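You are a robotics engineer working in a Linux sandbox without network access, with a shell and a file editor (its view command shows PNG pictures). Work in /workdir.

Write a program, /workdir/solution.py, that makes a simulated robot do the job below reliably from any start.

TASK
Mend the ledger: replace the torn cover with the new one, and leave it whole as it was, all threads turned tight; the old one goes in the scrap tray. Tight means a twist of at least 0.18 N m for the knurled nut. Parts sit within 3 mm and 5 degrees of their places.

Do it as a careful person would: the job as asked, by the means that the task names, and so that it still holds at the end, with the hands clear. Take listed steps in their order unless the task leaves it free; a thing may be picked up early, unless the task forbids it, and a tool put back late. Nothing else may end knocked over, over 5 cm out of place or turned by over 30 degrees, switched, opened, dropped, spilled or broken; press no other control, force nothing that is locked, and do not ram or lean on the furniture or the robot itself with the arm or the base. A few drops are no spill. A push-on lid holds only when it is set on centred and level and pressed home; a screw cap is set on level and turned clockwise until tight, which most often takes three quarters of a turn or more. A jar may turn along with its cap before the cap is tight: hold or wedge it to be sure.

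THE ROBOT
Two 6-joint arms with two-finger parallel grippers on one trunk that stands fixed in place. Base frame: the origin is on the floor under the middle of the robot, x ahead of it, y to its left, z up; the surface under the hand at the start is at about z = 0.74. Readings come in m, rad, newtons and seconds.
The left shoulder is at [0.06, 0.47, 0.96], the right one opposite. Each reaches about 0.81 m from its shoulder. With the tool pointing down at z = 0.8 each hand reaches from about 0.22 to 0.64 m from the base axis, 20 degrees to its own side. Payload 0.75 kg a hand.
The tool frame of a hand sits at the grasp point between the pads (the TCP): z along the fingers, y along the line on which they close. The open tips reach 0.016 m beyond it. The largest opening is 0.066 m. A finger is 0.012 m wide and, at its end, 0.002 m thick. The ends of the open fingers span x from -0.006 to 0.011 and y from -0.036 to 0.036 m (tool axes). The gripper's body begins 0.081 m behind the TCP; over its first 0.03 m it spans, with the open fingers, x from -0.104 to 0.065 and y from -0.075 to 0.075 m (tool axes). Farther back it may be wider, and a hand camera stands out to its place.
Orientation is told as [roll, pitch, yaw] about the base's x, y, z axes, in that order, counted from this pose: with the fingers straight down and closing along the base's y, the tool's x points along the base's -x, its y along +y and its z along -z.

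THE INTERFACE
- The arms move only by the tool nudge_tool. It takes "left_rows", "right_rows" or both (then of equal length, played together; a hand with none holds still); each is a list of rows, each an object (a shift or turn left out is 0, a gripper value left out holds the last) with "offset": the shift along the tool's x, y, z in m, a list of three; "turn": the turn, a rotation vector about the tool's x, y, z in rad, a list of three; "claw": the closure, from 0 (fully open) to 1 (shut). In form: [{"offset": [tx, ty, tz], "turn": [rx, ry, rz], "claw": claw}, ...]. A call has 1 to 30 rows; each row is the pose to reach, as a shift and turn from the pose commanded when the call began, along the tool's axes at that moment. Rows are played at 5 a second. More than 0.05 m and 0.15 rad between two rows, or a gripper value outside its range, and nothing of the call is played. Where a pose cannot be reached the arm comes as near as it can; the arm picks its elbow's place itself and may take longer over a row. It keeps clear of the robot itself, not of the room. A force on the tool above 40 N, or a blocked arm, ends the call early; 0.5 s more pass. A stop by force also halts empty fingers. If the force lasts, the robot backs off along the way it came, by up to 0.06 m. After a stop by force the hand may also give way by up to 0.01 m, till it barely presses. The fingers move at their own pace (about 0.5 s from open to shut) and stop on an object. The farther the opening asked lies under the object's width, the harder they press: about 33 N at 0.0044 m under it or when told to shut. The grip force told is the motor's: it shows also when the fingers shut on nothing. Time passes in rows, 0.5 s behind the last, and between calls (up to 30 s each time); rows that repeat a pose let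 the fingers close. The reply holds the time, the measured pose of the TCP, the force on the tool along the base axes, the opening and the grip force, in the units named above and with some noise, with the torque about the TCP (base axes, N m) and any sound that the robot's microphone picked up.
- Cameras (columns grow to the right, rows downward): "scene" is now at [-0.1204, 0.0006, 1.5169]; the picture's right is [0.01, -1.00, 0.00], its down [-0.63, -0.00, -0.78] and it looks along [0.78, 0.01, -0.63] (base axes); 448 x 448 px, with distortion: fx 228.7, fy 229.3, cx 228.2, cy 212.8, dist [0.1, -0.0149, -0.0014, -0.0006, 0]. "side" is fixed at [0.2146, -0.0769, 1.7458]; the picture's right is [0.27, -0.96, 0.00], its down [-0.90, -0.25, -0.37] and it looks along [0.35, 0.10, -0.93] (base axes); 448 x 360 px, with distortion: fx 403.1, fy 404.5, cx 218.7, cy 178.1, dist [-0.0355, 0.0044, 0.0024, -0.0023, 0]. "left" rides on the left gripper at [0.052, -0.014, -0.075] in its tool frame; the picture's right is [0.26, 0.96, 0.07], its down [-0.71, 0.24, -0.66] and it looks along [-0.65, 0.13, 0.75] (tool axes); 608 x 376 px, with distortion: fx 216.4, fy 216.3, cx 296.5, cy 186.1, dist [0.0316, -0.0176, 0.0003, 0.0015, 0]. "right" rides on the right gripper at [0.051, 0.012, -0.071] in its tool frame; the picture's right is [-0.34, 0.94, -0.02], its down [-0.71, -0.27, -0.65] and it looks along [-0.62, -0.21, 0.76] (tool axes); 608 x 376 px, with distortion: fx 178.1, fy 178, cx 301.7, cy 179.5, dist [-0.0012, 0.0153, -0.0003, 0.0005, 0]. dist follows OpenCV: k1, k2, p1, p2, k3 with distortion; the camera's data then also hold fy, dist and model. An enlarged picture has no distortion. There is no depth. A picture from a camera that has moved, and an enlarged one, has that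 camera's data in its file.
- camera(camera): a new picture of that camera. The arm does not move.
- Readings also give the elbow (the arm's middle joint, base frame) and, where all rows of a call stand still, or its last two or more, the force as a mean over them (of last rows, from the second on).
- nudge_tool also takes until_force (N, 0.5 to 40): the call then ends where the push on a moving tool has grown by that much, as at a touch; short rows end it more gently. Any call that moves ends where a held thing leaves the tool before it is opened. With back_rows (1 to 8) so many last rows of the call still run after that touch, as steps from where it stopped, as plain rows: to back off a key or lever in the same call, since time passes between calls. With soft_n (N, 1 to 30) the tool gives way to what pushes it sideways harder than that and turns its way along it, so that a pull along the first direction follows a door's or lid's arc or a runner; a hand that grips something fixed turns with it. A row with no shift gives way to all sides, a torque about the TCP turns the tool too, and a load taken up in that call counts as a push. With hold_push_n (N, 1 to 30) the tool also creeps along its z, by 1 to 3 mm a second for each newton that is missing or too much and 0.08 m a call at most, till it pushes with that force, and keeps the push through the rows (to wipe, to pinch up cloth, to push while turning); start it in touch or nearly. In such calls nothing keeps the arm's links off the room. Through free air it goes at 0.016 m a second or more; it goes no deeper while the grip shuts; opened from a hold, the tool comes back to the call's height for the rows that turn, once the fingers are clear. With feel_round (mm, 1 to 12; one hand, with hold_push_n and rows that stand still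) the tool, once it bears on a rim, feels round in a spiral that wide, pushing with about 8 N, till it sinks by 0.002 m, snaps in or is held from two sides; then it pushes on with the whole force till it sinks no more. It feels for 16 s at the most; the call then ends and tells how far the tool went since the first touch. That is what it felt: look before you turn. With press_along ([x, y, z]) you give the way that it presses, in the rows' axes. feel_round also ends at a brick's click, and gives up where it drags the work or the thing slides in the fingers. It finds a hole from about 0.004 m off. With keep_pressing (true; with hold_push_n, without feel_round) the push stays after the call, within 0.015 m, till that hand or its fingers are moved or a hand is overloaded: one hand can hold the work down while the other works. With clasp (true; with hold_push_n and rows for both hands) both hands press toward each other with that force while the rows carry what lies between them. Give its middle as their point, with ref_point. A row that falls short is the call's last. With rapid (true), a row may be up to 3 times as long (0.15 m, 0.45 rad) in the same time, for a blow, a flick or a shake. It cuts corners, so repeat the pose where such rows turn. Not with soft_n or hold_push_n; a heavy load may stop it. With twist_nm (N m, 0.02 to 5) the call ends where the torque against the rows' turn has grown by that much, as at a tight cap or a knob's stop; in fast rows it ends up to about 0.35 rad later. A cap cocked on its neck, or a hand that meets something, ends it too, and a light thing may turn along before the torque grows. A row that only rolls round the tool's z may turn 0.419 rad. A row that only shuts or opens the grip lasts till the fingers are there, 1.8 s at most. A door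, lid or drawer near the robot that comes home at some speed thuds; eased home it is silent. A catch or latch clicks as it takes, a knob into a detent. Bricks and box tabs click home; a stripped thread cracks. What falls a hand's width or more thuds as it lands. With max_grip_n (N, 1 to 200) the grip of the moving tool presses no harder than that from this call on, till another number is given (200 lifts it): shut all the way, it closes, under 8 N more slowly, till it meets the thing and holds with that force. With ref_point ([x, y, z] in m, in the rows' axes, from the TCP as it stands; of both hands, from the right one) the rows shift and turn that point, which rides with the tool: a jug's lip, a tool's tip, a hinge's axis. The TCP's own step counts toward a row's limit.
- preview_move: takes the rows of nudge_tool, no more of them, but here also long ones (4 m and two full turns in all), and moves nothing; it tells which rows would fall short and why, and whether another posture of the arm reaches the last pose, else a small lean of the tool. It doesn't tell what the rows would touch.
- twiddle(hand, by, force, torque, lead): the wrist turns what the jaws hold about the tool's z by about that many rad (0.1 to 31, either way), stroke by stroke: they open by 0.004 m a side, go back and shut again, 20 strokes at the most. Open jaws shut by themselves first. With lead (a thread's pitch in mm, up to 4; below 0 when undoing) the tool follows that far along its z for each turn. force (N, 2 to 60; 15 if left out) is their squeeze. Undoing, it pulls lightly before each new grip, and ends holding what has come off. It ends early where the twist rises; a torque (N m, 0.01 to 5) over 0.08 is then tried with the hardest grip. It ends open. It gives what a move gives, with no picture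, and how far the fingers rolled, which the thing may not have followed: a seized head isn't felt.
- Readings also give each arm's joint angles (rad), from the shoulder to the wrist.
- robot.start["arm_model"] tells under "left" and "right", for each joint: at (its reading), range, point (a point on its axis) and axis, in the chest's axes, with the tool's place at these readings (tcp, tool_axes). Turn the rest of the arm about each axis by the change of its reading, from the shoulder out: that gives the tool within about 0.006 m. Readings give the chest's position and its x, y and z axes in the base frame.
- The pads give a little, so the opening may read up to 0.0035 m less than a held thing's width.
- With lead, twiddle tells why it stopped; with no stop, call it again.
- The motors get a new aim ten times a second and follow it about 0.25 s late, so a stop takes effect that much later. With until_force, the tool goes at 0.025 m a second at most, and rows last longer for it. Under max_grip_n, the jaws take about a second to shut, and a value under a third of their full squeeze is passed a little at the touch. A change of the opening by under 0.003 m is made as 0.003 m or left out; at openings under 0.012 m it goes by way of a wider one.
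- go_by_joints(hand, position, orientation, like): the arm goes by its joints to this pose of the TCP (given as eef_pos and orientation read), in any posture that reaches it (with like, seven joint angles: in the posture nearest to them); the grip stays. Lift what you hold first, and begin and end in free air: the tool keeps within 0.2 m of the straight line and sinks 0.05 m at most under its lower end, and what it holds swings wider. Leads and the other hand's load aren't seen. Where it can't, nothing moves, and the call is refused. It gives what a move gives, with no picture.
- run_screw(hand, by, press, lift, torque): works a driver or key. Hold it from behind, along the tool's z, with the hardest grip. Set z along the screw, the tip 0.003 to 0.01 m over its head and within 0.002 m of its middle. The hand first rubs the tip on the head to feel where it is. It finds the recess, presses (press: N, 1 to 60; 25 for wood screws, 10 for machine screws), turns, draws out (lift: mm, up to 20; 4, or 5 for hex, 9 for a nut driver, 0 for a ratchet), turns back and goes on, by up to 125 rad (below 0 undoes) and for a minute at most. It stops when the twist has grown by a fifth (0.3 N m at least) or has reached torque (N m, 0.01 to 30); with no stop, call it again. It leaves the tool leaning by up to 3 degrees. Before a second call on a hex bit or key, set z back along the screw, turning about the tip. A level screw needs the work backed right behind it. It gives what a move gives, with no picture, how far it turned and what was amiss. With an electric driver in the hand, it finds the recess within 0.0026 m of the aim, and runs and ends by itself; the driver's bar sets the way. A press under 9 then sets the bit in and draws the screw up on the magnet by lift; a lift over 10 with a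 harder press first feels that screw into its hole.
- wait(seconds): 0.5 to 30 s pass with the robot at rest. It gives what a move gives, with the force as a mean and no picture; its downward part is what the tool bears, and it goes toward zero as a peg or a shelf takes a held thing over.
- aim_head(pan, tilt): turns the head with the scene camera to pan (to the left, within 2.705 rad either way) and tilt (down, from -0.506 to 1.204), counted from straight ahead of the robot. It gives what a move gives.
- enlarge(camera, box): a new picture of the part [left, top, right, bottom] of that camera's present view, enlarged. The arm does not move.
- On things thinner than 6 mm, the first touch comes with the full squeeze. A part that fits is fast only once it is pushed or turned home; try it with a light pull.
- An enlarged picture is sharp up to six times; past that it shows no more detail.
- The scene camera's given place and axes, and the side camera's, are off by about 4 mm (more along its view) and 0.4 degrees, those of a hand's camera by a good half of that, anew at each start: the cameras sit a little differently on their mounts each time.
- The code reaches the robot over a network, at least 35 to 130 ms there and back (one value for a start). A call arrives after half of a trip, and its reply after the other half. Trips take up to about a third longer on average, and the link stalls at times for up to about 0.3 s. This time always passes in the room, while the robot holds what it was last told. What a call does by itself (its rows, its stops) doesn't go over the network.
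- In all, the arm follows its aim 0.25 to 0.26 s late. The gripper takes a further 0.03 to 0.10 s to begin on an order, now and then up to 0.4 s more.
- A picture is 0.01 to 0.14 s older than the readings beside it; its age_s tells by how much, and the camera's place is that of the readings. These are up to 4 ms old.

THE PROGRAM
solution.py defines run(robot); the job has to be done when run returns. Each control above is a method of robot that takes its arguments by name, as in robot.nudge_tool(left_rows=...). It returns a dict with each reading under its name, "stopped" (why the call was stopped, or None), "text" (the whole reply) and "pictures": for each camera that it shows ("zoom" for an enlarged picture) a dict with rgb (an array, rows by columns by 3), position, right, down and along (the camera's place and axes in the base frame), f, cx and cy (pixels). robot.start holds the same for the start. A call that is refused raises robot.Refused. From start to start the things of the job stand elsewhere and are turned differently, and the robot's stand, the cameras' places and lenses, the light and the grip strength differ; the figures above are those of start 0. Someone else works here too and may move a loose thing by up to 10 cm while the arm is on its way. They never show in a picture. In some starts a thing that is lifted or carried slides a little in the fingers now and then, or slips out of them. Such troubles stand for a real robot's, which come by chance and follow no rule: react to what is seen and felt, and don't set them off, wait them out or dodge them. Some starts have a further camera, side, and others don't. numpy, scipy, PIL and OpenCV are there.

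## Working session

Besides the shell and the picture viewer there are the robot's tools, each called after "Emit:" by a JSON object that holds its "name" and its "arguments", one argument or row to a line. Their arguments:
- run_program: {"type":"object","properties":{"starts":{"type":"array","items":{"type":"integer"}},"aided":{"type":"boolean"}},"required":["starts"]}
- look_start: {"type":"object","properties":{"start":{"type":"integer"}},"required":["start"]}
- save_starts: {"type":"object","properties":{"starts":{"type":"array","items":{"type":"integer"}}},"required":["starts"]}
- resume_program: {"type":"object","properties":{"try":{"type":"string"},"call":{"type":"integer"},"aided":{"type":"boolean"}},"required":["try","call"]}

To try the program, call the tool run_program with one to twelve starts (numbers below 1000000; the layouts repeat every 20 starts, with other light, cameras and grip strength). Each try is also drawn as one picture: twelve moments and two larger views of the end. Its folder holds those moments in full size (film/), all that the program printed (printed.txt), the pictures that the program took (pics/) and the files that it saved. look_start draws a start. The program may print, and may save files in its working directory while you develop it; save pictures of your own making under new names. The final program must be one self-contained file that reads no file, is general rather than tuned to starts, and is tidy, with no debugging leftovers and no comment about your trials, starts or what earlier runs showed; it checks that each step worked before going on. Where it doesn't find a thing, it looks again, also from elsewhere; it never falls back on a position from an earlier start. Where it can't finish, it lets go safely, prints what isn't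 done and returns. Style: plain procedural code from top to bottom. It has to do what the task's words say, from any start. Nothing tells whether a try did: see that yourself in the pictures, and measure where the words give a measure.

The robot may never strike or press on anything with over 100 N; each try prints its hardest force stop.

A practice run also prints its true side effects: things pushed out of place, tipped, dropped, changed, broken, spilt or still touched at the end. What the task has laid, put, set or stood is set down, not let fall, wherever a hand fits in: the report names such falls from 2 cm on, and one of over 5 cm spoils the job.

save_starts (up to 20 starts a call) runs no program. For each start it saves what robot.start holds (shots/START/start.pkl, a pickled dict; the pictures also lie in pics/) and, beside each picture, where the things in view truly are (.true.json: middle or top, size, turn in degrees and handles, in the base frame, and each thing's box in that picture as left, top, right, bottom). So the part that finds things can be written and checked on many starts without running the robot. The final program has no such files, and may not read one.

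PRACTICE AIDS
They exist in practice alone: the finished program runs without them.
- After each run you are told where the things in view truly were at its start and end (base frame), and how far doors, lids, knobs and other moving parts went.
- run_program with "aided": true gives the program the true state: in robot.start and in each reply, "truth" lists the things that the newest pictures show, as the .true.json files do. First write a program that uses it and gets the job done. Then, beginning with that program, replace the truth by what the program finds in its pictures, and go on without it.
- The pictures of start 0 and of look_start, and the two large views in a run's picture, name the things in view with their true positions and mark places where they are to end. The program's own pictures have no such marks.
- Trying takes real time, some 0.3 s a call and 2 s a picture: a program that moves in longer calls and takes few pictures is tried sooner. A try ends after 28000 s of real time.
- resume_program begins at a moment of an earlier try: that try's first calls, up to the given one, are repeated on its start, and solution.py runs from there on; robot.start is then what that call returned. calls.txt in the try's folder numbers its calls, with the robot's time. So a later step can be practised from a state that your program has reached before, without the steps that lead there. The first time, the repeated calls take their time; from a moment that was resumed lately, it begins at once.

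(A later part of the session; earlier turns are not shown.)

```bash
cd /workdir/dev && cat src/d_*.py src/e_*.py src/f_*.py
```

```text
# ---------------------------------------------------------------- the arms

SHOULDER = {"left": np.array([0.06, 0.47, 0.96]), "right": np.array([0.06, -0.47, 0.96])}
UPPER_ARM = (0.05955, 0.0, 0.3)
FOREARM = 0.3
WRIST = 0.19974

# What separates a reading from the truth, each at its likely extent: the arm's footing (6),
# the joints' zeros (6), the sag of shoulder and elbow (2) and the camera's mount (6).
FLAW_SPREAD = np.array([0.01] * 3 + [0.006] * 3 + [0.012, 0.02, 0.02, 0.035, 0.035, 0.035]
                       + [0.01] * 2 + [0.002, 0.002, 0.004] + [0.004] * 3)
flaws = {hand: np.zeros(len(FLAW_SPREAD)) for hand in SHOULDER}
readings = {}


def tool_pose(hand, joints):
    return (pose_of(SHOULDER[hand], joints[0] * UP) @ about(y=joints[1])
            @ pose_of(UPPER_ARM, (0, joints[2], 0)) @ pose_of(FOREARM * UP, joints[3] * UP)
            @ about(y=joints[4]) @ pose_of(WRIST * UP, joints[5] * UP))


def wrist_from_shoulder(hand, pose):
    return pose[..., :3, 3] - WRIST * pose[..., :3, 2] - SHOULDER[hand]


def joints_for(hand, pose):
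    x, y, z = wrist_from_shoulder(hand, pose)
    upper, crook = norm(UPPER_ARM), np.arctan2(UPPER_ARM[0], UPPER_ARM[2])
    bend = np.arccos(min((x * x + y * y + z * z - upper ** 2 - FOREARM ** 2) / (2 * upper * FOREARM), 1))
    swing = np.arctan2(y, x)
    lean = np.arctan2(np.hypot(x, y), z) - np.arctan2(FOREARM * np.sin(bend), upper + FOREARM * np.cos(bend))
    rest = about(y=-lean - bend) @ about(z=-swing) @ pose
    side = np.copysign(1, readings[hand + "_joint angles"][5])
    return np.array([swing, lean - crook, bend + crook, np.arctan2(side * rest[1, 2], side * rest[0, 2]),
                     side * tilt_of(rest), np.arctan2(side * rest[2, 1], -side * rest[2, 0])])


def joint_flaws(flaw, joints):
    forearm = np.sin(joints[1] + joints[2])
    return flaw[6:12] + np.array([0, flaw[12] * (np.sin(joints[1] + 0.2) + 0.5 * forearm), flaw[13] * forearm, 0, 0, 0])


def true_pose(hand, read, flaw):
    joints = joints_for(hand, read)
    return pose_of(flaw[:3], flaw[3:6]) @ tool_pose(hand, joints + joint_flaws(flaw, joints))


def read_joints(hand, pose):
    """The joint readings at which the hand truly has this pose."""
    flaw = flaws[hand]
    joints = joints_for(hand, inv(pose_of(flaw[:3], flaw[3:6])) @ pose)
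    return joints - joint_flaws(flaw, joints - joint_flaws(flaw, joints))


def read_pose(hand):
    roll, pitch, yaw = readings[hand + "_orientation"]
    return at(*readings[hand + "_eef_pos"]) @ about(z=yaw) @ about(y=pitch) @ about(x=roll) @ DOWN


def hand_pose(hand):
    return true_pose(hand, read_pose(hand), flaws[hand])


def opening(hand):
    return readings[hand + "_gripper_width"]


def camera_pose(hand, view, flaw):
    return true_pose(hand, view["read"], flaw) @ view["mount"] @ pose_of(flaw[14:17], flaw[17:])


def hand_view(hand, picture):
    """A hand camera's picture at its true pose, with the fingers masked out."""
    view = view_of(picture)
    view["read"] = read_pose(hand)
    view["mount"] = inv(view["read"]) @ view["pose"]
    view["pose"] = camera_pose(hand, view, flaws[hand])
    finger = np.vstack([block(-0.008, 0.013, -0.002, 0.005, 0.018, 0.018),
                        block(-0.016, 0.021, -0.002, 0.04, -0.03, -0.07)])
    carriage = block(-0.02, 0.021, 0, 0.075, -0.055, -0.075)
    for corners in (finger, carriage):
        for side in (-1, 1):
            spots = pixels(view, (corners + (0, opening(hand) / 2, 0)) * (1, side, 1), view["mount"])
            cv2.fillConvexPoly(view["clear"], cv2.convexHull(spots.astype(np.int32)), 0)
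    return view


def sightings(view, names, shift, turn):
    """The edge points found in a view whose own pose is in doubt: on the things, and in the picture."""
    places, share, count = fit([view], names, freedom(view["pose"], [shift] * 3, [turn] * 3), place)
    if share < 0.42 or count < 20:
        return None
    edges = expected_edges(view, names, places)
    gaps, found = match_edges(view, edges, 3)
    return {"view": view, "share": share, "name": edges["name"], "normal": edges["normal"],
            "point": carry(place[names[0]] @ inv(places[names[0]]), edges["point"]),
            "spot": pixels(view, edges["point"]) + gaps[:, None] * edges["normal"],
            "weight": found * np.sqrt(0.1 * edges["weight"]) / edge_noise(edges)}


def solve_flaws(hand, seen, groups):
    """Find the arm's flaws and the things' places that explain all sightings at once."""
    splits = np.cumsum([len(FLAW_SPREAD)] + [len(ways) for _, ways in groups])

    def misses(unknowns):
        flaw, *amounts = np.split(unknowns, splits)
        motions = {name: np.eye(4) for name in place}
        for (names, ways), amount in zip(groups, amounts):
            motions = moved(motions, names, ways, amount)
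        result = []
        for sight in seen:
            points = sight["point"].copy()
            for name, motion in motions.items():
                points[sight["name"] == name] = carry(motion, points[sight["name"] == name])
            spots = pixels(sight["view"], points, camera_pose(hand, sight["view"], flaw * FLAW_SPREAD))
            result.append(((spots - sight["spot"]) * sight["normal"]).sum(1) * sight["weight"])
        return result

    def softened(unknowns):
        miss = np.concatenate(misses(unknowns))
        return np.r_[miss / (1 + (miss / 0.5) ** 2) ** 0.3, unknowns]

    unknowns = least_squares(softened, np.zeros(splits[-1]), ftol=1e-4, max_nfev=60).x
    flaw, *amounts = np.split(unknowns, splits)
    flaws[hand] = flaw * FLAW_SPREAD
    for (names, ways), amount in zip(groups, amounts):
        accept(moved(place, names, ways, amount))
    return [np.median(abs(miss[miss != 0])) for miss in misses(unknowns)]


# ---------------------------------------------------------------- moving

FRICTION = np.array([0.0035, 0.012, 0.009, 0.005, 0.003, 0.007])
STIFFNESS = np.array([120.0, 240.0, 200.0, 45.0, 45.0, 18.0])
FULL_OPENING = 0.066
command = {}
held = {}


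class Trouble(Exception):
    """A step has not worked."""


def act(control, **arguments):
    reply = control(**arguments)
    readings.update(reply)
    for hand, (name, in_hand) in held.items():
        place[name] = hand_pose(hand) @ in_hand
    return reply


def sag(joints):
    """How far its own weight bends the arm's joints past their aim."""
    forearm = np.sin(joints[1] + joints[2])
    return np.array([0, 0.0167 * (np.sin(joints[1] + 0.2) + 0.5 * forearm), 0.01 * forearm, 0, 0, 0])


def resting(hand, joints):
    """The command under which the arm rests at these joint readings."""
    return tool_pose(hand, joints - sag(joints))


def leverage(hand, joints):
    """How the tool shifts and turns with each joint."""
    now = tool_pose(hand, joints)
    nearby = [tool_pose(hand, joints + 0.001 * one) for one in np.eye(6)]
    return np.transpose([np.r_[near[:3, 3] - now[:3, 3], turn_of(near @ inv(now))] for near in nearby]) / 0.001


def note_command(hand, goal, stopped):
    """Keep track of the commanded pose. Any stop but one on torque is a setback."""
    command[hand] = resting(hand, joints_for(hand, read_pose(hand))) if stopped else goal
    if stopped and "torque" not in stopped:
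        raise Trouble(f"the {hand} hand was stopped: {stopped}")


def travel(robot, hand, pose):
    """Go through free air to a pose, roughly."""
    goal = resting(hand, read_joints(hand, pose))
    angles = Rotation.from_matrix((goal @ DOWN)[:3, :3]).as_euler("xyz")
    reply = act(robot.go_by_joints, hand=hand, position=goal[:3, 3].tolist(), orientation=angles.tolist())
    note_command(hand, goal, reply["stopped"])


def eased(hand, last, goal, halvings=5):
    """The rows from one pose to the next; where the wrist is nearly straight, its swing needs short ones."""
    if not halvings or abs(wrap(joints_for(hand, goal)[3] - joints_for(hand, last)[3])) < 0.22:
        return [goal]
    middle = between(last, goal, 0.5)
    return eased(hand, last, middle, halvings - 1) + eased(hand, middle, goal, halvings - 1)


def play(robot, hand, goals, claws, **options):
    """Command these poses row by row; tells why the rows were stopped, or None."""
    for first in range(0, len(goals), 30):
        steps = [inv(command[hand]) @ goal for goal in goals[first:first + 30]]
        rows = [{"offset": step[:3, 3].tolist(), "turn": turn_of(step).tolist()} for step in steps]
        for row, claw in zip(rows, claws[first:]):
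            if claw is not None:
                row["claw"] = claw
        reply = act(robot.nudge_tool, **{hand + "_rows": rows}, **options)
        note_command(hand, command[hand] @ steps[-1], reply["stopped"])
        if reply["stopped"]:
            return reply["stopped"]
        if "out of reach" in reply["text"] and norm((command[hand] - read_pose(hand))[:3, 3]) > 0.025:
            travel(robot, hand, hand_pose(hand))
            raise Trouble(f"the {hand} hand falls short of its aim")
    return None


def follow(robot, hand, path, push=(0, 0, 0), width=None, **options):
    """Run the joints along a path, each led by as much as its friction, its weight and the push hold it back.

    Given a width, the hand first stops pushing on whatever it touches and works its fingers.
    """
    path = np.array([joints_for(hand, read_pose(hand)), *path])
    claws = [] if width is None else [None, None, 1 - width / FULL_OPENING]
    goals = [resting(hand, path[0])] * len(claws)
    last = command[hand]
    for k, joints in enumerate(path):
        heading = path[min(k + 2, len(path) - 1)] - path[max(k - 2, 0)]
        lead = FRICTION * np.clip(heading / 0.0015, -1, 1) + push @ leverage(hand, joints)[:3] / STIFFNESS
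        goals += eased(hand, last, tool_pose(hand, joints + lead - sag(joints)))
        last = goals[-1]
    return play(robot, hand, goals, claws, **options)


def glide(robot, hand, *poses, pace=0.02, **options):
    """Move in straight lines through the poses, by pace metres a row."""
    path, last = [], hand_pose(hand)
    for pose in poses:
        step = inv(last) @ pose
        count = int(max(norm(step[:3, 3]) / pace, norm(turn_of(step)) / min(5 * pace, 0.1))) + 1
        path += [read_joints(hand, between(last, pose, (k + 1) / count)) for k in range(count)]
        last = pose
    return follow(robot, hand, path, **options)


def miss_of(hand, pose):
    now = hand_pose(hand)
    return np.r_[pose[:3, 3] - now[:3, 3], turn_of(pose @ inv(now))]


def creep(robot, hand, *poses, pace=0.003, **options):
    """Small moves that spare the arm's two stickiest joints, at the price of a slight lean."""
    joints = joints_for(hand, read_pose(hand))
    effect = leverage(hand, joints)[np.ix_([0, 1, 2, 5], [1, 3, 4, 5])]
    path, last = [], np.zeros(4)
    for pose in poses:
        miss = miss_of(hand, pose)[[0, 1, 2, 5]]
        for step in np.linspace(last, miss, int(norm((miss - last)[:3]) / pace) + 2)[1:]:
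            path.append(joints + np.insert(np.linalg.solve(effect, step), [0, 1], 0))
        last = miss
    return follow(robot, hand, path, **options)


def settle(robot, hand, pose, within=0.001):
    """Creep up to a pose till the hand is close enough."""
    for _ in range(4):
        if norm(miss_of(hand, pose)[:3] * (1, 1, 0.7)) > within:
            creep(robot, hand, pose)


def set_opening(robot, hand, width):
    follow(robot, hand, [], width=width, max_grip_n=200)


def facing(hand, spot):
    """The hand straight down at a spot, with its last joint in the middle."""
    x, y, _ = spot - SHOULDER[hand]
    return at(*spot) @ about(z=np.arctan2(y, x)) @ DOWN


def withdraw(robot, hand):
    """Lift a hand clear of everything on the table."""
    low = table["height"] + 0.12 - hand_pose(hand)[2, 3]
    if low > 0.015:
        glide(robot, hand, at(z=low) @ hand_pose(hand), pace=0.012)


def park(robot, hand):
    withdraw(robot, hand)
    travel(robot, hand, facing(hand, SHOULDER[hand] * (1, 1.1, 1) + (0.22, 0, 0.08)))

# ---------------------------------------------------------------- finding things

CELL = 0.004
MAP_CORNER = np.array([0.16, -0.72])
MAP_SHAPE = (180, 360)
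table = {"height": 0.74, "scene fix": np.eye(4)}
whole_views = {}


def corners_of(names, places=place):
    return np.vstack([carry(places[name], corners * size[name]) for name in names for corners, _, _ in SHAPES[name]])


def snap(robot, camera, points=None):
    """A new view from a camera; given some points, enlarged around those."""
    if points is None:
        picture = robot.camera(camera=camera)["pictures"][camera]
    else:
        whole = whole_views[camera]
        pose = None if camera == "scene" else camera_pose(camera, {**whole, "read": read_pose(camera)}, flaws[camera])
        spots, frame = pixels(whole, points, pose), np.array(whole["clear"].shape[::-1])
        half = frame * np.clip((0.58 * np.ptp(spots, axis=0) / frame).max() + 0.01, 1 / 12, 1 / 2)
        middle = np.clip((spots.min(0) + spots.max(0)) / 2, half, frame - half)
        box = [int(edge) for edge in np.r_[middle - half, middle + half]]
        picture = robot.enlarge(camera=camera, box=box)["pictures"]["zoom"]
    if camera == "scene":
        view = view_of(picture)
        view["pose"] = table["scene fix"] @ view["pose"]
    else:
        view = hand_view(camera, picture)
    if points is None:
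        whole_views[camera] = view
    return view


def paint(image, ring, value):
    cells = (shadow(ring, table["view"]["pose"][:3, 3], table["height"]) - MAP_CORNER) / CELL
    cv2.fillConvexPoly(image, np.rint(cells[:, ::-1]).astype(np.int32), value)


def survey(robot):
    """Join two scene pictures into a view straight down, and map its colours against the bare table's."""
    whole = snap(robot, "scene")
    eye = whole["pose"][:3, 3]
    cells = (np.stack(np.indices(np.multiply(MAP_SHAPE, 2)), -1) - 0.5) * CELL / 2 + MAP_CORNER
    points = np.dstack([cells, np.full(cells.shape[:2], table["height"])])
    colours = sample(whole["tone"], pixels(whole, points))
    x, y = cells[..., 0] - 0.5, cells[..., 1]
    middle = (abs(x) < 0.14) & (abs(y) < 0.55)
    for side in (y < 0, y >= 0):
        view = snap(robot, "scene", points[middle & side])
        spots = pixels(view, points)
        sharp, inside = sample(view["tone"], spots), side & (sample(view["clear"], spots) > 0.99)
        colours[inside] = sharp[inside] + np.median((colours - sharp)[inside & middle], 0)
    focal = 2 * (eye[2] - table["height"]) / CELL
    cy, cx = 2 * (eye[:2] - MAP_CORNER) / CELL + 0.5
    view = view_of({"rgb": np.exp(colours) - 15, "position": eye, "right": (0, 1, 0), "down": (1, 0, 0),
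                    "along": -UP, "f": focal, "cx": cx, "cy": cy})
    terms = np.dstack([x ** 0, x, y, x * y, y * y])
    shade = np.median(colours[middle], 0)
    for limit in (0.3, 0.2, 0.12):
        bare = middle & (norm(colours - shade) < limit)
        shade = terms @ np.linalg.lstsq(terms[bare], colours[bare], rcond=None)[0]
    colours = cv2.resize(np.float32(colours - shade), MAP_SHAPE[::-1])
    bare = bare_table(colours, middle[::2, ::2])
    top = cv2.fillConvexPoly(np.zeros_like(bare), cv2.convexHull(cv2.findNonZero(bare)), 1)
    table.update(view=view, map=colours, bare=bare, top=cv2.dilate(top, np.ones((3, 3))))


def bare_table(colours, middle):
    """The wide, smooth patches of the table's own colour."""
    soft = cv2.blur(colours, (3, 3))
    light = soft.mean(-1)
    smooth = norm(cv2.morphologyEx(soft, cv2.MORPH_GRADIENT, np.ones((3, 3)))) < 0.2
    plain = np.uint8(smooth & (norm(soft - light[..., None]) < 0.18) & (abs(light + 0.08) < 0.3))
    _, patches, stats, _ = cv2.connectedComponentsWithStats(cv2.erode(plain, np.ones((3, 3))))
    wide = [k for k in np.unique(patches[middle]) if k and stats[k, cv2.CC_STAT_AREA] > 150
            and norm(np.median(soft[patches == k], 0)) < 0.25]
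    return cv2.dilate(np.uint8(np.isin(patches, wide)), np.ones((5, 5)))


def likely_poses(layout, above):
    """Where on the map the edges of a set of things show best, leaving out what the things above hide."""
    view, home = table["view"], np.array([0.5, 0.0])
    shown = np.ones(MAP_SHAPE, np.float32)
    for _, ring, _, _ in outlines({name: place[name] for name in above}, view["pose"][:3, 3]):
        paint(shown, ring, 0)
    shown = cv2.erode(shown, np.ones((3, 3)))
    votes, found = {}, []
    for yaw in np.arange(0, 2 * np.pi, np.pi / 36):
        places = {name: at(*home, table["height"]) @ about(z=yaw) @ pose for name, pose in layout.items()}
        edges = expected_edges(view, layout, places)
        cells = np.rint((home - shadow(edges["point"], view["pose"][:3, 3], table["height"])) / CELL).astype(int)
        score = np.zeros(MAP_SHAPE, np.float32)
        for cell, normal, wanted, weight in zip(cells, edges["normal"], edges["change"], edges["weight"]):
            across = np.rint(1.3 * normal[::-1]).astype(int)
            key = (*across, *wanted)
            if key not in votes:
                change = np.roll(table["map"], -across, (0, 1)) - np.roll(table["map"], across, (0, 1))
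                votes[key] = (cv2.blur(cv2.dilate(likeness(change, wanted), np.ones((3, 3))), (3, 3)) - 0.4) * shown
            score += np.roll(votes[key], cell, (0, 1)) * np.float32(weight ** 0.5)
        middle = corners_of(layout, places)[:8, :2].mean(0)
        score *= np.roll(table["top"], np.rint((home - middle) / CELL).astype(int), (0, 1))
        peaks = np.argwhere((score == cv2.dilate(score, np.ones((11, 11)))) & (score > 0.01 * len(cells)))
        found += [(score[tuple(cell)] / len(cells), *(MAP_CORNER + cell * CELL), yaw) for cell in peaks]
    poses = []
    for _, x, y, yaw in sorted(found, reverse=True)[:200]:
        if all(norm(pose[:2, 3] - (x, y)) + 0.1 * abs(wrap(yaw - yaw_of(pose))) > 0.035 for pose in poses):
            poses.append(at(x, y, table["height"]) @ about(z=yaw))
    return poses[:20]


def hue_error(names, places):
    """How far the map's hues are from those that these things would show."""
    model = np.zeros(MAP_SHAPE + (4,), np.float32)
    for name, ring, colour, _ in outlines(places, table["view"]["pose"][:3, 3]):
        paint(model, ring, [*(colour - tone(GREY)).tolist(), float(name in names)])
    error = (model[..., :3] - table["map"])[model[..., 3] > 0]
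    return norm(error - error.mean(1, keepdims=True)).mean() if len(error) else 1.0


def close_view(robot, name, pose):
    """An enlarged scene picture of a thing, without what the tray's walls hide of it."""
    view = snap(robot, "scene", carry(pose, block(-0.135, 0.135, -0.11, 0.11, 0, 0.05) + SHAPES[name][0][0].mean(0)))
    if name == "torn" and "tray" in place:
        spots = pixels(view, corners_of(["tray"])).astype(np.int32)
        for wall in ([0, 1, 3, 2], [4, 5, 7, 6], [0, 1, 5, 4], [2, 3, 7, 6]):
            cv2.fillConvexPoly(view["clear"], spots[wall], 0)
        view["clear"] = cv2.erode(view["clear"], np.ones((9, 9)))
    return view


def search(robot, layout, above=(), rise=0.004, lean=0.015, stretches=(), topmost=False):
    """Find a rigid set of things anywhere on the surveyed table, and confirm it close up."""
    names, known = list(layout), place.get(next(iter(layout)))
    twin = place.get({"torn": "new", "new": "torn"}.get(names[0]))
    around = {"tray": place["tray"]} if topmost else place

    def refined(view, pose, doubt, yaw=0.0, extent=1.0):
        places = {name: pose @ inv(layout[names[0]]) @ layout[name] for name in names}
        middle = at(*corners_of(names[:1], places)[:8].mean(0)[:2], pose[2, 3]) @ about(z=yaw_of(pose))
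        places = {name: middle @ about(z=yaw) @ inv(middle) @ places[name] for name in names}
        sight = np.eye(4)
        sight[:3, 2] = view["pose"][:3, 3] - middle[:3, 3]
        ways = freedom(middle, (doubt, doubt, 0), (lean, lean, 8 * doubt), stretches) + freedom(sight, (0, 0, rise))
        places, share, count = fit([view], names, np.multiply(ways, extent), {**around, **places})
        found, hue = places[names[0]], hue_error(names, places)
        turned = known is not None and known[:3, 0] @ found[:3, 0] < -0.2
        mistaken = twin is not None and norm(twin[:3, 3] - found[:3, 3]) < 0.03
        wrong = turned or mistaken or count < 8 or hue > 0.5
        strain = 8 * abs(norm(found[:3, :3].T) - 1).max() ** 2
        return {"merit": (share - 0.2 - hue - strain) * np.sqrt(count) - 10 * wrong, "places": places, "view": view,
                "share": share * (not wrong), "pose": found}

    def ranked(tries):
        return sorted(tries, key=lambda entry: -entry["merit"])

    def candidates():
        if known is not None:
            yield at(*known[:2, 3], min(known[2, 3], table["height"] + rise)) @ about(z=yaw_of(known))
        poses = likely_poses(layout, above)
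        tries = [refined(table["view"], pose, 0.008) for pose in poses]
        tries += [refined(table["view"], pose, 0.004) for pose in poses[:6]]
        yield from (entry["pose"] for entry in ranked(tries)[:3])

    best = {"merit": -np.inf, "share": 0}
    for pose in candidates():
        view = close_view(robot, names[0], pose)
        tries = [refined(view, pose, doubt, yaw) for doubt in (0.002, 0.005) for yaw in (0, np.pi)]
        for extent in (1.0, 0.8, 0.6, 0.3):
            tries.append(refined(view, ranked(tries)[0]["pose"], 0.003, extent=extent))
        best = ranked([best] + tries)[0]
        if best["share"] > 0.72:
            break
    if best["share"] < 0.52:
        return None
    accept(best["places"])
    return best["view"]


def on_ledger(name):
    """The pose of a part of the whole ledger in the ledger's frame."""
    scale = size["ledger"][0]
    if name in ("torn", "new"):
        return at(z=scale * BLOCK_TOP)
    if name == "ledger":
        return at()
    return at(scale * POST_X[int(name[-1])], 0, scale * (BLOCK_TOP + SPINE_TOP))
```

```bash
cd /workdir/dev && cat src/g_*.py src/h_*.py src/i_*.py
```

```text
# ---------------------------------------------------------------- getting ready

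book = ["ledger", "torn", "nut0", "nut1"]

# Hand poses round a thing: outward, sideways, up, and then the turns about these axes.
VANTAGES = [(-0.02, 0, 0.15, 0, 0.2, 0), (0.02, 0, 0.08, 0, 0, 1.3), (0, -0.08, 0.09, -0.35, 0, 0.4),
            (-0.04, 0, 0.07, 0, -0.3, 0), (0, 0.08, 0.09, 0.35, 0, -0.4), (0.02, 0, 0.07, 0, 0, -1.3),
            (0.02, 0, 0.11, 0, 0, -2.6), (-0.02, 0, 0.09, 0, 0.35, 0), (-0.1, 0, 0.17, 0, 0.1, 0),
            (-0.02, 0.08, 0.11, -0.3, 0.15, -0.4), (-0.02, -0.08, 0.11, 0.3, 0.15, 0.4)]


def reach_of(hand, points):
    """How far points lie from a shoulder, seen from above."""
    return norm((points - carry(pose_of(flaws[hand][:3], flaws[hand][3:6]), SHOULDER[hand]))[..., :2])


def overreach(hand, pose):
    """How far the wrist would lie beyond the arm's easy reach."""
    return norm(wrist_from_shoulder(hand, inv(pose_of(flaws[hand][:3], flaws[hand][3:6])) @ pose)) - 0.585


def within_reach(hand, pose):
    inward = -unit(wrist_from_shoulder(hand, pose) * (1, 1, 0))
    return pose_of(1.1 * max(overreach(hand, pose), 0) * inward) @ pose


def steady_view(robot, hand):
    act(robot.wait, seconds=0.5)
    return snap(robot, hand)


def calibrate(robot, hand, spot, groups):
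    """Look at the things from many sides to learn how the arm's readings are off."""
    names = list(dict.fromkeys(name for members, _ in groups for name in members))
    middle = within_reach(hand, facing(hand, spot)) @ DOWN @ at(x=-0.03)
    views = []
    for x, y, z, roll, pitch, yaw in VANTAGES:
        travel(robot, hand, within_reach(hand, middle @ at(x, y, z) @ about(roll, pitch) @ about(z=yaw) @ DOWN))
        views.append(steady_view(robot, hand))
    flaws[hand] = np.zeros(len(FLAW_SPREAD))
    for shift, turn in ((0.008, 0.045), (0.002, 0.008)):
        for view in views:
            view["pose"] = camera_pose(hand, view, flaws[hand])
        seen = [sight for sight in (sightings(view, names, shift, turn) for view in views) if sight]
        if len(seen) < 7:
            return False
        misses = solve_flaws(hand, seen, groups)
    return sum(miss < 0.7 for miss in misses) >= 8


def find(robot, layout, above=(), **doubts):
    """Search the table for things, and again with the head turned if they don't show."""
    for pan in (None, -0.3, 0.3, 0.0):
        if pan is not None:
            act(robot.aim_head, pan=pan, tilt=0.9)
            survey(robot)
        view = search(robot, layout, above, **doubts)
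        if view:
            return view
    raise Trouble(f"can't find the {LABELS[next(iter(layout))]}")


def overview(robot):
    """Take the empty hands out of the scene camera's way and survey the table."""
    for hand in SHOULDER:
        if hand not in held:
            park(robot, hand)
    act(robot.aim_head, pan=0, tilt=0.9)
    survey(robot)


def ready_right(robot):
    """Find the ledger and the new cover, their size and the table's height, and calibrate the right arm."""
    place.clear()
    size.update({name: np.ones(3) for name in size})
    overview(robot)
    view = find(robot, {name: on_ledger(name) for name in book}, rise=0, stretches=[(0.04, 0.04, 0.04)])
    size["new"] = size["ledger"]
    find(robot, {"new": at()}, book, lean=0)
    both, before = book + ["new"], place["ledger"]
    groups = [(book, freedom(place["ledger"], (0.002, 0.002, 0.002), (0.01, 0.01, 0.005))),
              (["new"], freedom(place["new"], (0.003, 0.003, 0.003), (0, 0, 0.005))),
              (both, freedom(place["ledger"], stretches=[(0.012, 0.012, 0.012)]))]
    if not calibrate(robot, "right", carry(before, (0, 0, 0.06)), groups):
        raise Trouble("the right hand's pictures don't agree with each other")
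    size.update(dict.fromkeys(["post0", "post1", "tip0", "tip1"], size["ledger"]))
    table["height"] = place["new"][2, 3]
    table["home"] = on_table(place["ledger"])
    seen, _, _ = fit([view], book, freedom(place["ledger"], (0.005, 0.003, 0.007)), place)
    table["scene fix"] = place["ledger"] @ inv(seen["ledger"]) @ table["scene fix"]
    return True


def ready_left(robot):
    """Find the scrap tray and calibrate the left arm over it."""
    overview(robot)
    stretches = [(0.04, 0, 0), (0, 0.04, 0)]
    find(robot, {"tray": at()}, book + ["new"], rise=0, lean=0, stretches=stretches)
    groups = [(["tray"], freedom(place["tray"], (0.003, 0.003, 0.001), (0, 0, 0.01), np.divide(stretches, 4))),
              (book, freedom(place["ledger"], (0, 0, 0.0001)))]
    if not calibrate(robot, "left", carry(place["tray"], (0, 0, 0.07)) - (0, 0.05, 0), groups):
        raise Trouble("the left hand's pictures don't agree with each other")
    return True


def find_ledger(robot):
    find(robot, {name: on_ledger(name) for name in book}, rise=0.001, lean=0.01)
    place.update({name: on_table(place["ledger"]) @ on_ledger(name) for name in book})


def find_tray(robot):
    known = size["tray"]
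    find(robot, {"tray": at()}, book, rise=0, lean=0, stretches=[(0.01, 0, 0), (0, 0.01, 0)])
    size["tray"] = known


def find_cover(robot, name):
    """Find a loose cover, whatever it lies on; tells whether it lies flat on the table or on the tray's floor."""
    view = find(robot, {name: at(z=0.02)}, rise=0.02, lean=0.08, topmost=True)
    middle = carry(place[name], COVER_MIDDLE)
    highest = table["height"] + (0.035 if gap_to("ledger", place["ledger"], middle) > 0.02 else 0.008)
    if tilt_of(place[name]) > 0.06 or middle[2] > highest:
        return False
    place[name] = at(*shadow(middle, view["pose"][:3, 3], table["height"]) - middle[:2]) @ on_table(place[name])
    return True


def brass_spots():
    """The nut-sized spots on the map that are yellower than what is round them, and by how much."""
    yellow = cv2.blur(table["map"] @ np.float32([0, 1.2, -1]), (5, 5))
    around = [np.roll(yellow, step, (0, 1)) for step in np.rint(drum(8, 0, 0)[::4, :2]).astype(int)]
    excess = yellow - np.maximum(np.sort(around, 0)[-3], 0)
    peaks = np.argwhere((excess == cv2.dilate(excess, np.ones((7, 7)))) & (excess > 0.25) & (table["top"] > 0))
    return [(np.r_[MAP_CORNER + CELL * cell, table["height"]], excess[tuple(cell)]) for cell in peaks]


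def find_nut(name):
    """Find a loose nut on the table or on what lies there, most likely near where it was last."""
    eye = table["view"]["pose"][:3, 3]
    other = carry(place["nut1" if name == "nut0" else "nut0"], NUT_MIDDLE)
    heights = table["height"] + np.linspace(0.06, 0, 61)
    found = []
    for point, excess in brass_spots():
        line = np.array([(*shadow(point, eye, height + NUT_TOP / 2), height) for height in heights])
        spot = line[np.argmax(height_under(line, ["ledger", "torn", "new"]) >= heights)]
        if norm(shadow(point, eye, other[2]) - other[:2]) > 0.018:
            found.append((np.log(excess) - 3 * norm(spot - place[name][:3, 3]), at(*spot)))
    if not found:
        raise Trouble(f"can't find the {LABELS[name]}")
    place[name] = max(found, key=lambda entry: entry[0])[1]

# ---------------------------------------------------------------- handling

CARRY_HEIGHT = 0.105
SPINE_OPENING = 0.047
NUT_GRIP = 0.0195
NUT_OPENING = 0.044
PADS = np.array([0.0027, 0.0, 0.0])


def sees(robot, hand, names, doubt=0.004, rise=0.0005, lean=0.003, enough=0.47):
    """Tells whether things show near their known place in a new picture from the hand, and corrects that place."""
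    middle = at(*corners_of(names).mean(0)) @ about(z=yaw_of(place[names[0]]))
    places, share = best_fit(steady_view(robot, hand), names, freedom(middle, (doubt, doubt, rise), (lean, lean, 0.03)))
    if share > enough:
        accept(places)
    return share > enough


def look(robot, hand, names, **doubts):
    """Check and correct the place of things from a hand, if need be from a little farther off."""
    if not sees(robot, hand, names, **doubts):
        glide(robot, hand, within_reach(hand, hand_pose(hand) @ at(0.02, 0, -0.03)))
        if not sees(robot, hand, names, **doubts):
            raise Trouble(f"the {LABELS[names[0]]} isn't where it was")


def brass_view(robot, points):
    """A close view from the right hand that shows only hues, which the glints on brass hardly change."""
    act(robot.wait, seconds=0.5)
    view = snap(robot, "right", points)
    view["tone"] += 5 - view["tone"].mean(-1, keepdims=True)
    for key in ("tone", "clear"):
        view[key] = cv2.resize(view[key], None, fx=1 / 3, fy=1 / 3, interpolation=cv2.INTER_AREA)
    view["focal"], view["middle"] = view["focal"] / 3, (view["middle"] - 1) / 3
    return view


def see_brass(robot, name, doubt=0.003):
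    """Check and correct the place of a nut or a post in the right hand's view; its height only if that is far off."""
    margins = 1.5 * doubt * block(-1, 1, -1, 1, 0, 0)
    view = brass_view(robot, np.vstack([corners_of([name]) + margin for margin in margins]))
    places, share, count = fit([view], [name], freedom(place[name], (doubt, doubt, 0.002)), place)
    if share < 0.42 or count < 2.5:
        raise Trouble(f"the {LABELS[name]} isn't where it should be")
    rise = places[name][2, 3] - place[name][2, 3]
    if name.startswith("nut"):
        place[name] = at(z=rise - np.clip(rise, -0.0025, 0.0018)) @ place[name]
    was, now = corners_of([name]).mean(0), corners_of([name], places).mean(0)
    for part in book if name in book else [name]:
        place[part] = at(*shadow(now, view["pose"][:3, 3], was[2]) - was[:2]) @ place[part]


def raised(pose, height=CARRY_HEIGHT):
    """The pose, at least this high over the table."""
    return at(z=max(table["height"] + height - pose[2, 3], 0)) @ pose


def move_over(robot, hand, pose):
    """Up, across and down to a pose."""
    if overreach(hand, raised(pose)) > 0.013:
        raise Trouble(f"the work lies beyond the {hand} hand's reach")
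    if hand in held:
        glide(robot, hand, raised(hand_pose(hand)), raised(pose), pose, pace=0.016)
        return
    withdraw(robot, hand)
    travel(robot, hand, raised(pose, 0.13))
    glide(robot, hand, pose)


def note_grip(hand, name):
    held[hand] = (name, inv(hand_pose(hand)) @ place[name])


def grip(robot, hand, name):
    """Shut the fingers on a nut or a cover's spine."""
    set_opening(robot, hand, 0)
    check_grip(hand, name)
    note_grip(hand, name)


def has_grip(hand, name):
    width = (0.0258 if name.startswith("nut") else 0.0325) * size[name][0]
    return abs(opening(hand) - width) < 0.004


def check_grip(hand, name):
    if not has_grip(hand, name):
        raise Trouble(f"the fingers don't have the {LABELS[name]}")


def let_go(robot, hand, width):
    held.pop(hand, None)
    set_opening(robot, hand, width)


def holding_at(hand, pose):
    """The hand's pose that gives what it holds this pose."""
    return pose @ inv(held[hand][1])


def nut_over(spot):
    """The right hand's pose that brings the underside of the nut in it to a spot."""
    return facing("right", spot) @ at(*-held["right"][1][:3, 3])


def touch_down(robot, hand, pose):
    """Lower the hand to a pose and on, till what it holds bears on something."""
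    glide(robot, hand, at(z=0.006) @ pose, pace=0.008)
    for depth in np.arange(0.003, 0.016, 0.003):
        goal = at(z=-depth) @ pose
        creep(robot, hand, goal)
        if miss_of(hand, goal)[2] < -0.0022:
            follow(robot, hand, [])
            return
    raise Trouble(f"nothing bears the {LABELS[held[hand][0]]}")


def circle_down(robot, seat, first, last, radius, twist=0.0):
    """Sink from one height over a seat to another in widening circles, so that a hole finds its post."""
    turns = [at(share * radius * np.cos(k), share * radius * np.sin(k), first + share * (last - first))
             @ seat @ about(z=twist * np.sin(0.6 * k)) for k, share in enumerate(np.linspace(0.15, 1, 22))]
    creep(robot, "right", *turns, at(z=last - 0.0005) @ seat, pace=0.004)


def roll_path(spot, angle, pace):
    """The right arm's joints as the last one turns to an angle and the wrist keeps the nut's axis at a spot."""
    pivot = held["right"][1][:3, 3] if "right" in held else PADS
    joints, start = joints_for("right", read_pose("right")), hand_pose("right")
    effect = leverage("right", joints)[:3, [1, 3, 4]]
    drift = spot - carry(start, pivot)
    drift[2] *= abs(drift[2]) > 0.0015
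    turn, path = angle - joints[5], []
    for share in np.linspace(0, 1, int(abs(turn) / pace) + 2)[1:]:
        orbit = carry(start @ about(z=share * turn), pivot) - carry(start, pivot)
        shoulder, swing, pitch = np.linalg.solve(effect, share * drift - orbit)
        path.append(joints + (0, shoulder, 0, swing, pitch, share * turn))
    return path


def spin(robot, spot, angle, **options):
    return follow(robot, "right", roll_path(spot, angle, 0.36), rapid=True, **options)


# ---------------------------------------------------------------- room on the table

FINGER_ROOM = 0.062


def footprint(name, pose):
    """Points spread over a thing's underside."""
    corners = SHAPES[name][0][0] * size[name]
    xs, ys, _ = np.linspace(corners.min(0), corners.max(0), 2 + int(np.ptp(corners) / 0.022)).T
    return carry(pose, [(x, y, 0) for x in xs for y in ys])


def gap_to(name, pose, points):
    """How far points lie from a thing's footprint; below zero inside it."""
    corners = SHAPES[name][0][0][:, :2] * size[name][:2]
    local = (points[..., :2] - pose[:2, 3]) @ level(pose)[:2, :2]
    beyond = np.maximum(corners.min(0) - local, local - corners.max(0))
    return norm(np.maximum(beyond, 0)) + np.minimum(beyond.max(-1), 0)


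def height_under(points, names):
    """The height of the topmost of these things, or of the table, under each point."""
    heights = np.full(len(points), table["height"])
    for name in names:
        local = carry(inv(place[name]), points) / size[name]
        for corners, _, _ in SHAPES[name]:
            inside = ((local > corners.min(0)) & (local < corners.max(0)))[:, :2].all(1)
            heights = np.maximum(heights, inside * carry(place[name], corners * size[name])[:, 2].max())
    return heights


def map_room():
    """Map how far each spot is from the table's edge and from foreign things, and from these alone."""
    known = np.zeros(MAP_SHAPE, np.uint8)
    for _, ring, _, _ in outlines(place, table["view"]["pose"][:3, 3]):
        paint(known, ring, 1)
    free = cv2.morphologyEx(table["bare"] | cv2.dilate(known, np.ones((9, 9))), cv2.MORPH_CLOSE, np.ones((5, 5)))
    before = np.uint8(np.cumsum(table["top"], 0) < 4)
    inside, outside = (cv2.distanceTransform(np.uint8(free & table["top"] == side), cv2.DIST_L2, 5) for side in (1, 0))
    table["room"] = CELL * (inside - outside)
    table["headroom"] = CELL * cv2.distanceTransform(free | before, cv2.DIST_L2, 5)


def mapped(key, points):
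    cells = np.clip(np.rint((points[..., :2] - MAP_CORNER) / CELL), 0, np.subtract(MAP_SHAPE, 1)).astype(int)
    return table[key][cells[..., 0], cells[..., 1]]


def on_table(pose):
    return at(z=table["height"] - pose[2, 3]) @ level(pose)


def free_pose(hand, name, others, reach):
    """The nearest pose at which a thing lies on the table, within reach and at given gaps from the others."""
    middle = footprint(name, at()).mean(0)
    handles = [(x * size[name][0] * (name == "ledger"), 0, 0) for x in POST_X]
    steps = 0.03 * np.sinh(np.linspace(-3, 3, 51))
    shifts = np.stack(np.meshgrid(steps, steps, 0), -1).reshape(-1, 1, 3)
    found = []
    for yaw in np.linspace(-0.42, 0.42, 13):
        pose = on_table(place[name]) @ at(*middle) @ about(z=yaw) @ at(*-middle)
        body, grips = footprint(name, pose) + shifts, carry(pose, handles) + shifts
        room = mapped("room", body.mean(1, keepdims=True))
        margins = [room - 0.06 - middle[1] * (name != "ledger") / 2, 10 * (room - 0.04),
                   mapped("headroom", body) - 0.01, mapped("headroom", grips) - 0.1,
                   reach - reach_of(hand, grips), reach_of(hand, grips) - 0.25]
        for other, there, gap in others:
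            margins += [gap_to(other, there, body) - gap, gap_to(other, there, grips) - FINGER_ROOM - 0.006]
        lack = np.maximum(-np.transpose([margin.min(1) for margin in margins]), 0)
        cost = 30 * norm(lack) + np.hypot(norm(shifts[:, 0]), 0.1 * yaw)
        found.append((cost.min(), at(*shifts[cost.argmin(), 0]) @ pose))
    return min(found, key=lambda entry: entry[0])[1]


def neighbours(name):
    return [(other, place[other], 0.05 if other.startswith("nut") else 0.025) for other in place if other != name]


def set_down(robot, hand, pose):
    """Set what a hand holds on the table, with the hand straight over or under this pose."""
    name, in_hand = held[hand]
    pose = at(z=table["height"] - corners_of([name], {name: pose @ in_hand})[:, 2].min()) @ pose
    move_over(robot, hand, at(z=0.02) @ pose)
    touch_down(robot, hand, pose)
    let_go(robot, hand, NUT_OPENING)


def lay_aside(robot, hand):
    """Set what a hand holds down on the nearest free spot."""
    name = held[hand][0]
    spot = free_pose(hand, name, neighbours(name), 0.53)
    set_down(robot, hand, nut_over(spot[:3, 3]) if name.startswith("nut") else holding_at(hand, spot))
```

```bash
cd /workdir/dev && cat src/j_*.py src/jj_*.py
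```

```text
# ---------------------------------------------------------------- the nuts

STROKE = 2.85
LEAD = 0.001
TIGHT = 0.2
FIRM = 0.32
TIP = {"nut0": "tip0", "nut1": "tip1"}
undone = {"nut0": 0, "nut1": 0}


def note_off(name):
    """Count a nut as a loose thing, and its post's tip as part of the ledger."""
    if name in book:
        book[book.index(name)] = TIP[name]
        place[TIP[name]] = place["ledger"] @ on_ledger(name)


def note_on(name):
    book[book.index(TIP[name])] = name
    del place[TIP[name]]


def grip_spot(name):
    return place[name][:3, 3] + NUT_GRIP * UP


def reach_nut(robot, name):
    """Bring the open fingers down round a nut."""
    set_opening(robot, "right", NUT_OPENING)
    move_over(robot, "right", facing("right", grip_spot(name) + 0.035 * UP))
    if name in book:
        look(robot, "right", book, enough=0.33)
    see_brass(robot, name, 0.004)
    pose = facing("right", grip_spot(name))
    glide(robot, "right", at(z=0.02) @ pose, at(z=0.003) @ pose, pace=0.008)
    settle(robot, "right", pose @ at(*-PADS), 0.0008)


def pick_nut(robot, name):
    reach_nut(robot, name)
    grip(robot, "right", name)


def wind_up(robot, name, angle):
    """Turn the open fingers round a nut to an angle, and centre them on it."""
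    if tilt_of(hand_pose("right") @ DOWN) > 0.08:
        reach_nut(robot, name)
    spin(robot, grip_spot(name), angle, width=NUT_OPENING, max_grip_n=200)
    see_brass(robot, name)
    now = hand_pose("right")
    settle(robot, "right", at(*grip_spot(name) - carry(now, PADS)) @ now, 0.0013)


def thread_left(name):
    return place[name][2, 3] - (place["ledger"] @ on_ledger(name))[2, 3]


def advance(name, angle):
    """Reckon with a nut's way along its thread as it is turned on by an angle."""
    left = thread_left(name)
    place[name] = at(z=np.clip(-LEAD * angle / (2 * np.pi), -left, THREAD_START - left)) @ place[name]


def stroke(robot, name, way, anchor, **options):
    """Give a nut most of a turn, on (1) or off (-1), leaning toward the anchor so that the ledger doesn't wander."""
    wind_up(robot, name, -way * STROKE)
    advance(name, 2 * way * STROKE)
    pull = np.clip(0.3 * (anchor - grip_spot(name)), -0.001, 0.001) * (1, 1, 0)
    stopped = spin(robot, grip_spot(name) + pull, way * STROKE, width=0, **options)
    check_grip("right", name)
    return stopped


def is_fast(robot, name):
    """Try the gripped nut with a light pull, and ease off again if its thread holds it."""
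    low = hand_pose("right")
    for _ in range(2):
        creep(robot, "right", at(z=0.008) @ low)
    check_grip("right", name)
    if miss_of("right", low)[2] < -0.0045:
        return False
    creep(robot, "right", low)
    return True


def unscrew(robot, name):
    """Undo a nut and lift it off its post."""
    reach_nut(robot, name)
    anchor = grip_spot(name)
    for _ in range(12):
        stroke(robot, name, -1, anchor)
        undone[name] += 1
        if undone[name] >= 8:
            see_brass(robot, name, 0.002)
            note_grip("right", name)
            if not is_fast(robot, name):
                note_off(name)
                glide(robot, "right", raised(hand_pose("right")), pace=0.008)
                spin(robot, place[name][:3, 3], 0)
                return
            del held["right"]
    raise Trouble(f"the {LABELS[name]} doesn't come off")


def take_nut_off(robot, name):
    """Undo a nut and lay it on the table, out of the way."""
    take_stock(robot)
    if draw_near(robot, name) or name in in_doubt and not recover_nut(robot, name):
        return False
    if name in book:
        unscrew(robot, name)
    elif min(gap_to(other, place[other], place[name][:3, 3]) for other in ("ledger", "new")) < 0.025:
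        pick_nut(robot, name)
    else:
        return True
    lay_aside(robot, "right")
    return False


def set_nut_on(robot, name):
    """Fetch a nut, gauge its height on the spine, set it over the plain tip of its post and start it."""
    post = TIP[name]
    outlook = 0.058 * UP + 0.007 * unit((place[post][:3, 3] - SHOULDER["right"]) * (1, 1, 0))
    pick_nut(robot, name)
    for _ in range(5):
        move_over(robot, "right", nut_over(place[post][:3, 3] + outlook))
        see_brass(robot, post, 0.004)
        beside = place[post][:3, 3] - 0.4 * on_ledger(post)[0, 3] * place["ledger"][:3, 0]
        glide(robot, "right", nut_over(beside + 0.02 * UP))
        touch_down(robot, "right", nut_over(beside))
        place[name] = at(*place[name][:2, 3], beside[2])
        note_grip("right", name)
        glide(robot, "right", nut_over(beside + 0.02 * UP), nut_over(place[post][:3, 3] + outlook), pace=0.01)
        see_brass(robot, name, 0.002)
        note_grip("right", name)
        see_brass(robot, post)
        seat = nut_over(place[post][:3, 3] + THREAD_START * UP)
        glide(robot, "right", at(z=0.03) @ seat, at(z=0.01) @ seat, pace=0.008)
        settle(robot, "right", at(z=0.008) @ seat)
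        circle_down(robot, seat, 0.0045, 0.0015, 0.003)
        creep(robot, "right", at(z=-0.002) @ hand_pose("right"))
        if miss_of("right", seat)[2] > -0.003:
            follow(robot, "right", roll_path(place[name][:3, 3], 2.0, 0.12), push=-2 * UP)
            if is_fast(robot, name):
                let_go(robot, "right", NUT_OPENING)
                place[name] = place[post] @ at(z=THREAD_START)
                note_on(name)
                return
    raise Trouble(f"the {LABELS[name]} doesn't go on its post")


def twist_after(robot, path):
    follow(robot, "right", path)
    return readings["right_moment"][2]


def tighten(robot, name):
    """One stroke in short steps with the hardest grip; tells whether the twist, less the wrist's drag, got tight."""
    wind_up(robot, name, -STROKE)
    drags = [twist_after(robot, [joints]) for joints in roll_path(grip_spot(name), 0.25 - STROKE, 0.06)]
    set_opening(robot, "right", 0)
    path, twists = roll_path(carry(hand_pose("right"), PADS), STROKE, 0.06), []
    while path:
        count = 3 if len(twists) > 2 and max(twists[-3:]) < 0.1 else 1
        twists.append(twist_after(robot, path[:count]) - np.mean(drags))
        check_grip("right", name)
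        advance(name, 0.06 * count)
        del path[:count]
        if np.clip(np.subtract(twists[-8:], TIGHT), 0, 0.1).sum() > 0.15:
            if np.mean(twists[-2:]) < FIRM:
                follow(robot, "right", path[:2])
            let_go(robot, "right", NUT_OPENING)
            return True
        if twists[-1] < 0.08:
            drags.append(readings["right_moment"][2])
    return False


def put_nut_on(robot, name):
    """Spin a nut most of the way on with a light grip, and tighten it."""
    take_stock(robot)
    if draw_near(robot, name) or name in in_doubt and not recover_nut(robot, name):
        return False
    if name not in book:
        set_nut_on(robot, name)
        reach_nut(robot, name)
        anchor = grip_spot(name)
        for _ in range(4):
            if stroke(robot, name, 1, anchor, twist_nm=0.14, max_grip_n=14):
                break
    reach_nut(robot, name)
    for _ in range(8):
        if tighten(robot, name):
            see_brass(robot, name)
            if thread_left(name) > 0.002:
                raise Trouble(f"the {LABELS[name]} binds before it is down")
            return True
    raise Trouble(f"the {LABELS[name]} doesn't get tight")


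# ---------------------------------------------------------------- a nut that may have fallen

# Points on the outside of the open fingers, the gripper's body and its camera, in the tool's frame.
HAND_HULL = np.vstack([block(-0.008, 0.013, -0.027, 0.027, 0.012, 0),
                       block(-0.013, 0.018, -0.045, 0.045, -0.005, -0.02),
                       block(-0.016, 0.021, -0.062, 0.062, -0.03, -0.04),
                       block(-0.11, -0.09, -0.04, 0.04, -0.075, -0.1),
                       block(0.04, 0.08, -0.025, 0.04, -0.05, -0.09)])
LEAN = 0.65
in_doubt = set()


def brass_flux(view, point):
    """A patch of a view round a point, whose sum over a figure tells how much of its outline has brass inside."""
    yellow = cv2.GaussianBlur(view["tone"] @ np.float32([0.1, 0.9, -1]), (0, 0), 2)
    slopes = np.array(np.gradient(yellow))
    down, across = slopes * view["clear"] / (np.hypot(*slopes) + 0.015)
    return cv2.getRectSubPix(-np.gradient(down)[0] - np.gradient(across)[1], (361, 361), pixels(view, point).tolist())


def match_figure(view, flux, corners, point):
    """How well the figure of some corners matches near its expected place, and the sight line on which it does."""
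    ring = cv2.convexHull(np.int32(16 * (pixels(view, corners) - pixels(view, point) + 100)))
    figure = cv2.fillConvexPoly(np.zeros((201, 201), np.float32), ring, 1, shift=4)
    _, best, _, spot = cv2.minMaxLoc(cv2.matchTemplate(flux, figure, cv2.TM_CCORR))
    sight = (pixels(view, point) + spot - 80 - view["middle"]) / view["focal"]
    return 16 * best / cv2.arcLength(ring, True), unit(view["pose"][:3, :3] @ (*sight, 1))


def hole_contrast(views, pose):
    """How much darker than all round it the middle of a nut's underside would be in this pose, where that shows."""
    spots = np.array([(x, y, 0) for x in np.linspace(-0.002, 0.002, 9) for y in np.linspace(-0.002, 0.002, 9)])
    contrasts = []
    for view in views:
        if unit(pose[:3, 3] - view["pose"][:3, 3]) @ pose[:3, 2] > 0.17:
            inner, outer = (sample(view["tone"][..., 1], pixels(view, carry(pose, spots[:, None] + drum(radius, 0, 0))))
                            for radius in (0.0018, 0.0055))
            contrasts.append((np.percentile(outer, 10, axis=1) - np.median(inner, 1)).max())
    return np.median(contrasts) if contrasts else 0.12


def nut_pose(views, name, middle):
    """The pose, however turned, at which a nut's outline shows best in all views, and how well."""
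    fluxes = [brass_flux(view, middle) for view in views]
    found = []
    for k, tilt in enumerate(np.arccos(np.linspace(1, -1, 300))):
        turn = about(z=2.4 * k) @ about(y=tilt)
        corners = corners_of([name], {name: at(*middle) @ turn @ at(*-NUT_MIDDLE)})
        scores, sights = zip(*(match_figure(view, flux, corners, middle) for view, flux in zip(views, fluxes)))
        found.append((np.mean(scores) + 0.04 * (np.sin(tilt) < 0.01), turn, sights))
    score, turn, sights = max(found, key=lambda entry: entry[0])
    flats = [np.eye(3) - np.outer(sight, sight) for sight in sights]
    middle = np.linalg.solve(sum(flats), sum(flat @ view["pose"][:3, 3] for flat, view in zip(flats, views)))
    sides = [at(*middle) @ turn @ about(x=flip) @ at(*-NUT_MIDDLE) for flip in (0, np.pi)]
    return max(sides, key=lambda side: hole_contrast(views, side)), score


def inspect_nut(robot, name):
    """Look at a nut from three sides and tell its pose, or None if it isn't there."""
    middle, views = carry(place[name], NUT_MIDDLE), []
    set_opening(robot, "right", FULL_OPENING)
    poses = [raised(facing("right", middle)) @ about(z=roll) @ at(x=0.09) for roll in np.linspace(-1.6, 1.6, 9)]
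    rooms = [mapped("headroom", carry(pose, HAND_HULL)).min() for pose in poses]
    poses = [pose for pose, room in zip(poses, rooms) if room >= min(0.04, sorted(rooms)[-5])]
    for pose in (poses[0], poses[len(poses) // 2], poses[-1]):
        move_over(robot, "right", within_reach("right", pose))
        act(robot.wait, seconds=0.5)
        views.append(snap(robot, "right", middle + drum(0.04, 0, 0)))
    rough, _ = nut_pose(views, name, middle)
    if norm(rough[:3, 3] - middle) > 0.04:
        return None
    pose, score = nut_pose(views, name, carry(rough, NUT_MIDDLE))
    return pose if score > 0.42 else None


def best_stance(name, middle, lean, cost):
    """The hand's pose round a nut's middle, turned any way and leaning up to so far, that has room and costs least."""
    found = []
    for roll in np.linspace(-2.8, 2.8, 57):
        for share in np.linspace(0, 1, 6):
            pose = facing("right", middle) @ about(z=roll) @ about(y=share * lean) @ at(*-PADS) @ at(z=-0.012)
            hull = carry(pose, HAND_HULL)
            ground = height_under(hull, set(place) - {name}) + 0.2 * (mapped("headroom", hull) < 0.015)
            lack = np.maximum(np.r_[ground - hull[:, 2], overreach("right", raised(pose, 0.14))], 0).sum()
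            straight = joints_for("right", pose)[4] < 0.3 or abs(joints_for("right", pose)[3]) > 2.2
            found.append((30 * lack + 0.3 * straight + 0.02 * abs(roll) + cost(pose), pose))
    return min(found, key=lambda entry: entry[0])[1]


def turn_nut_up(robot, name):
    """Grip a nut across its rim and set it on the open table, turned so far toward upright that it tips on."""
    axis = place[name][:3, 2]
    pose = best_stance(name, carry(place[name], NUT_MIDDLE), LEAN,
                       lambda pose: 5 * abs(pose[:3, 1] @ axis) + tilt_of(DOWN @ inv(pose) @ place[name]))
    set_opening(robot, "right", NUT_OPENING)
    move_over(robot, "right", at(z=0.04) @ pose)
    glide(robot, "right", at(z=0.02) @ pose, at(z=0.003) @ pose, pace=0.008)
    settle(robot, "right", pose)
    grip(robot, "right", name)
    glide(robot, "right", raised(pose, 0.14), pace=0.008)
    spot = free_pose("right", name, neighbours(name), 0.51)[:3, 3]
    pose = best_stance(name, spot + 0.012 * UP, -LEAN, lambda pose: tilt_of(pose @ held["right"][1]))
    travel(robot, "right", raised(pose, 0.14))
    set_down(robot, "right", pose)


def recover_nut(robot, name):
    """Tells whether a nut sits on its post or stands upright on the open table; if not, works toward that."""
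    pose = inspect_nut(robot, name)
    note_off(name)
    if pose is None:
        return False
    upright, spot = tilt_of(pose) < 0.25, pose[:3, 3]
    place[name] = at(*spot) if upright else pose
    if upright and TIP[name] in book and norm((spot - place[TIP[name]][:3, 3])[:2]) < 0.008:
        note_on(name)
    elif not upright or min(gap_to(other, place[other], spot) for other in place if other != name) < 0.035:
        turn_nut_up(robot, name)
        return False
    in_doubt.discard(name)
    return True
```

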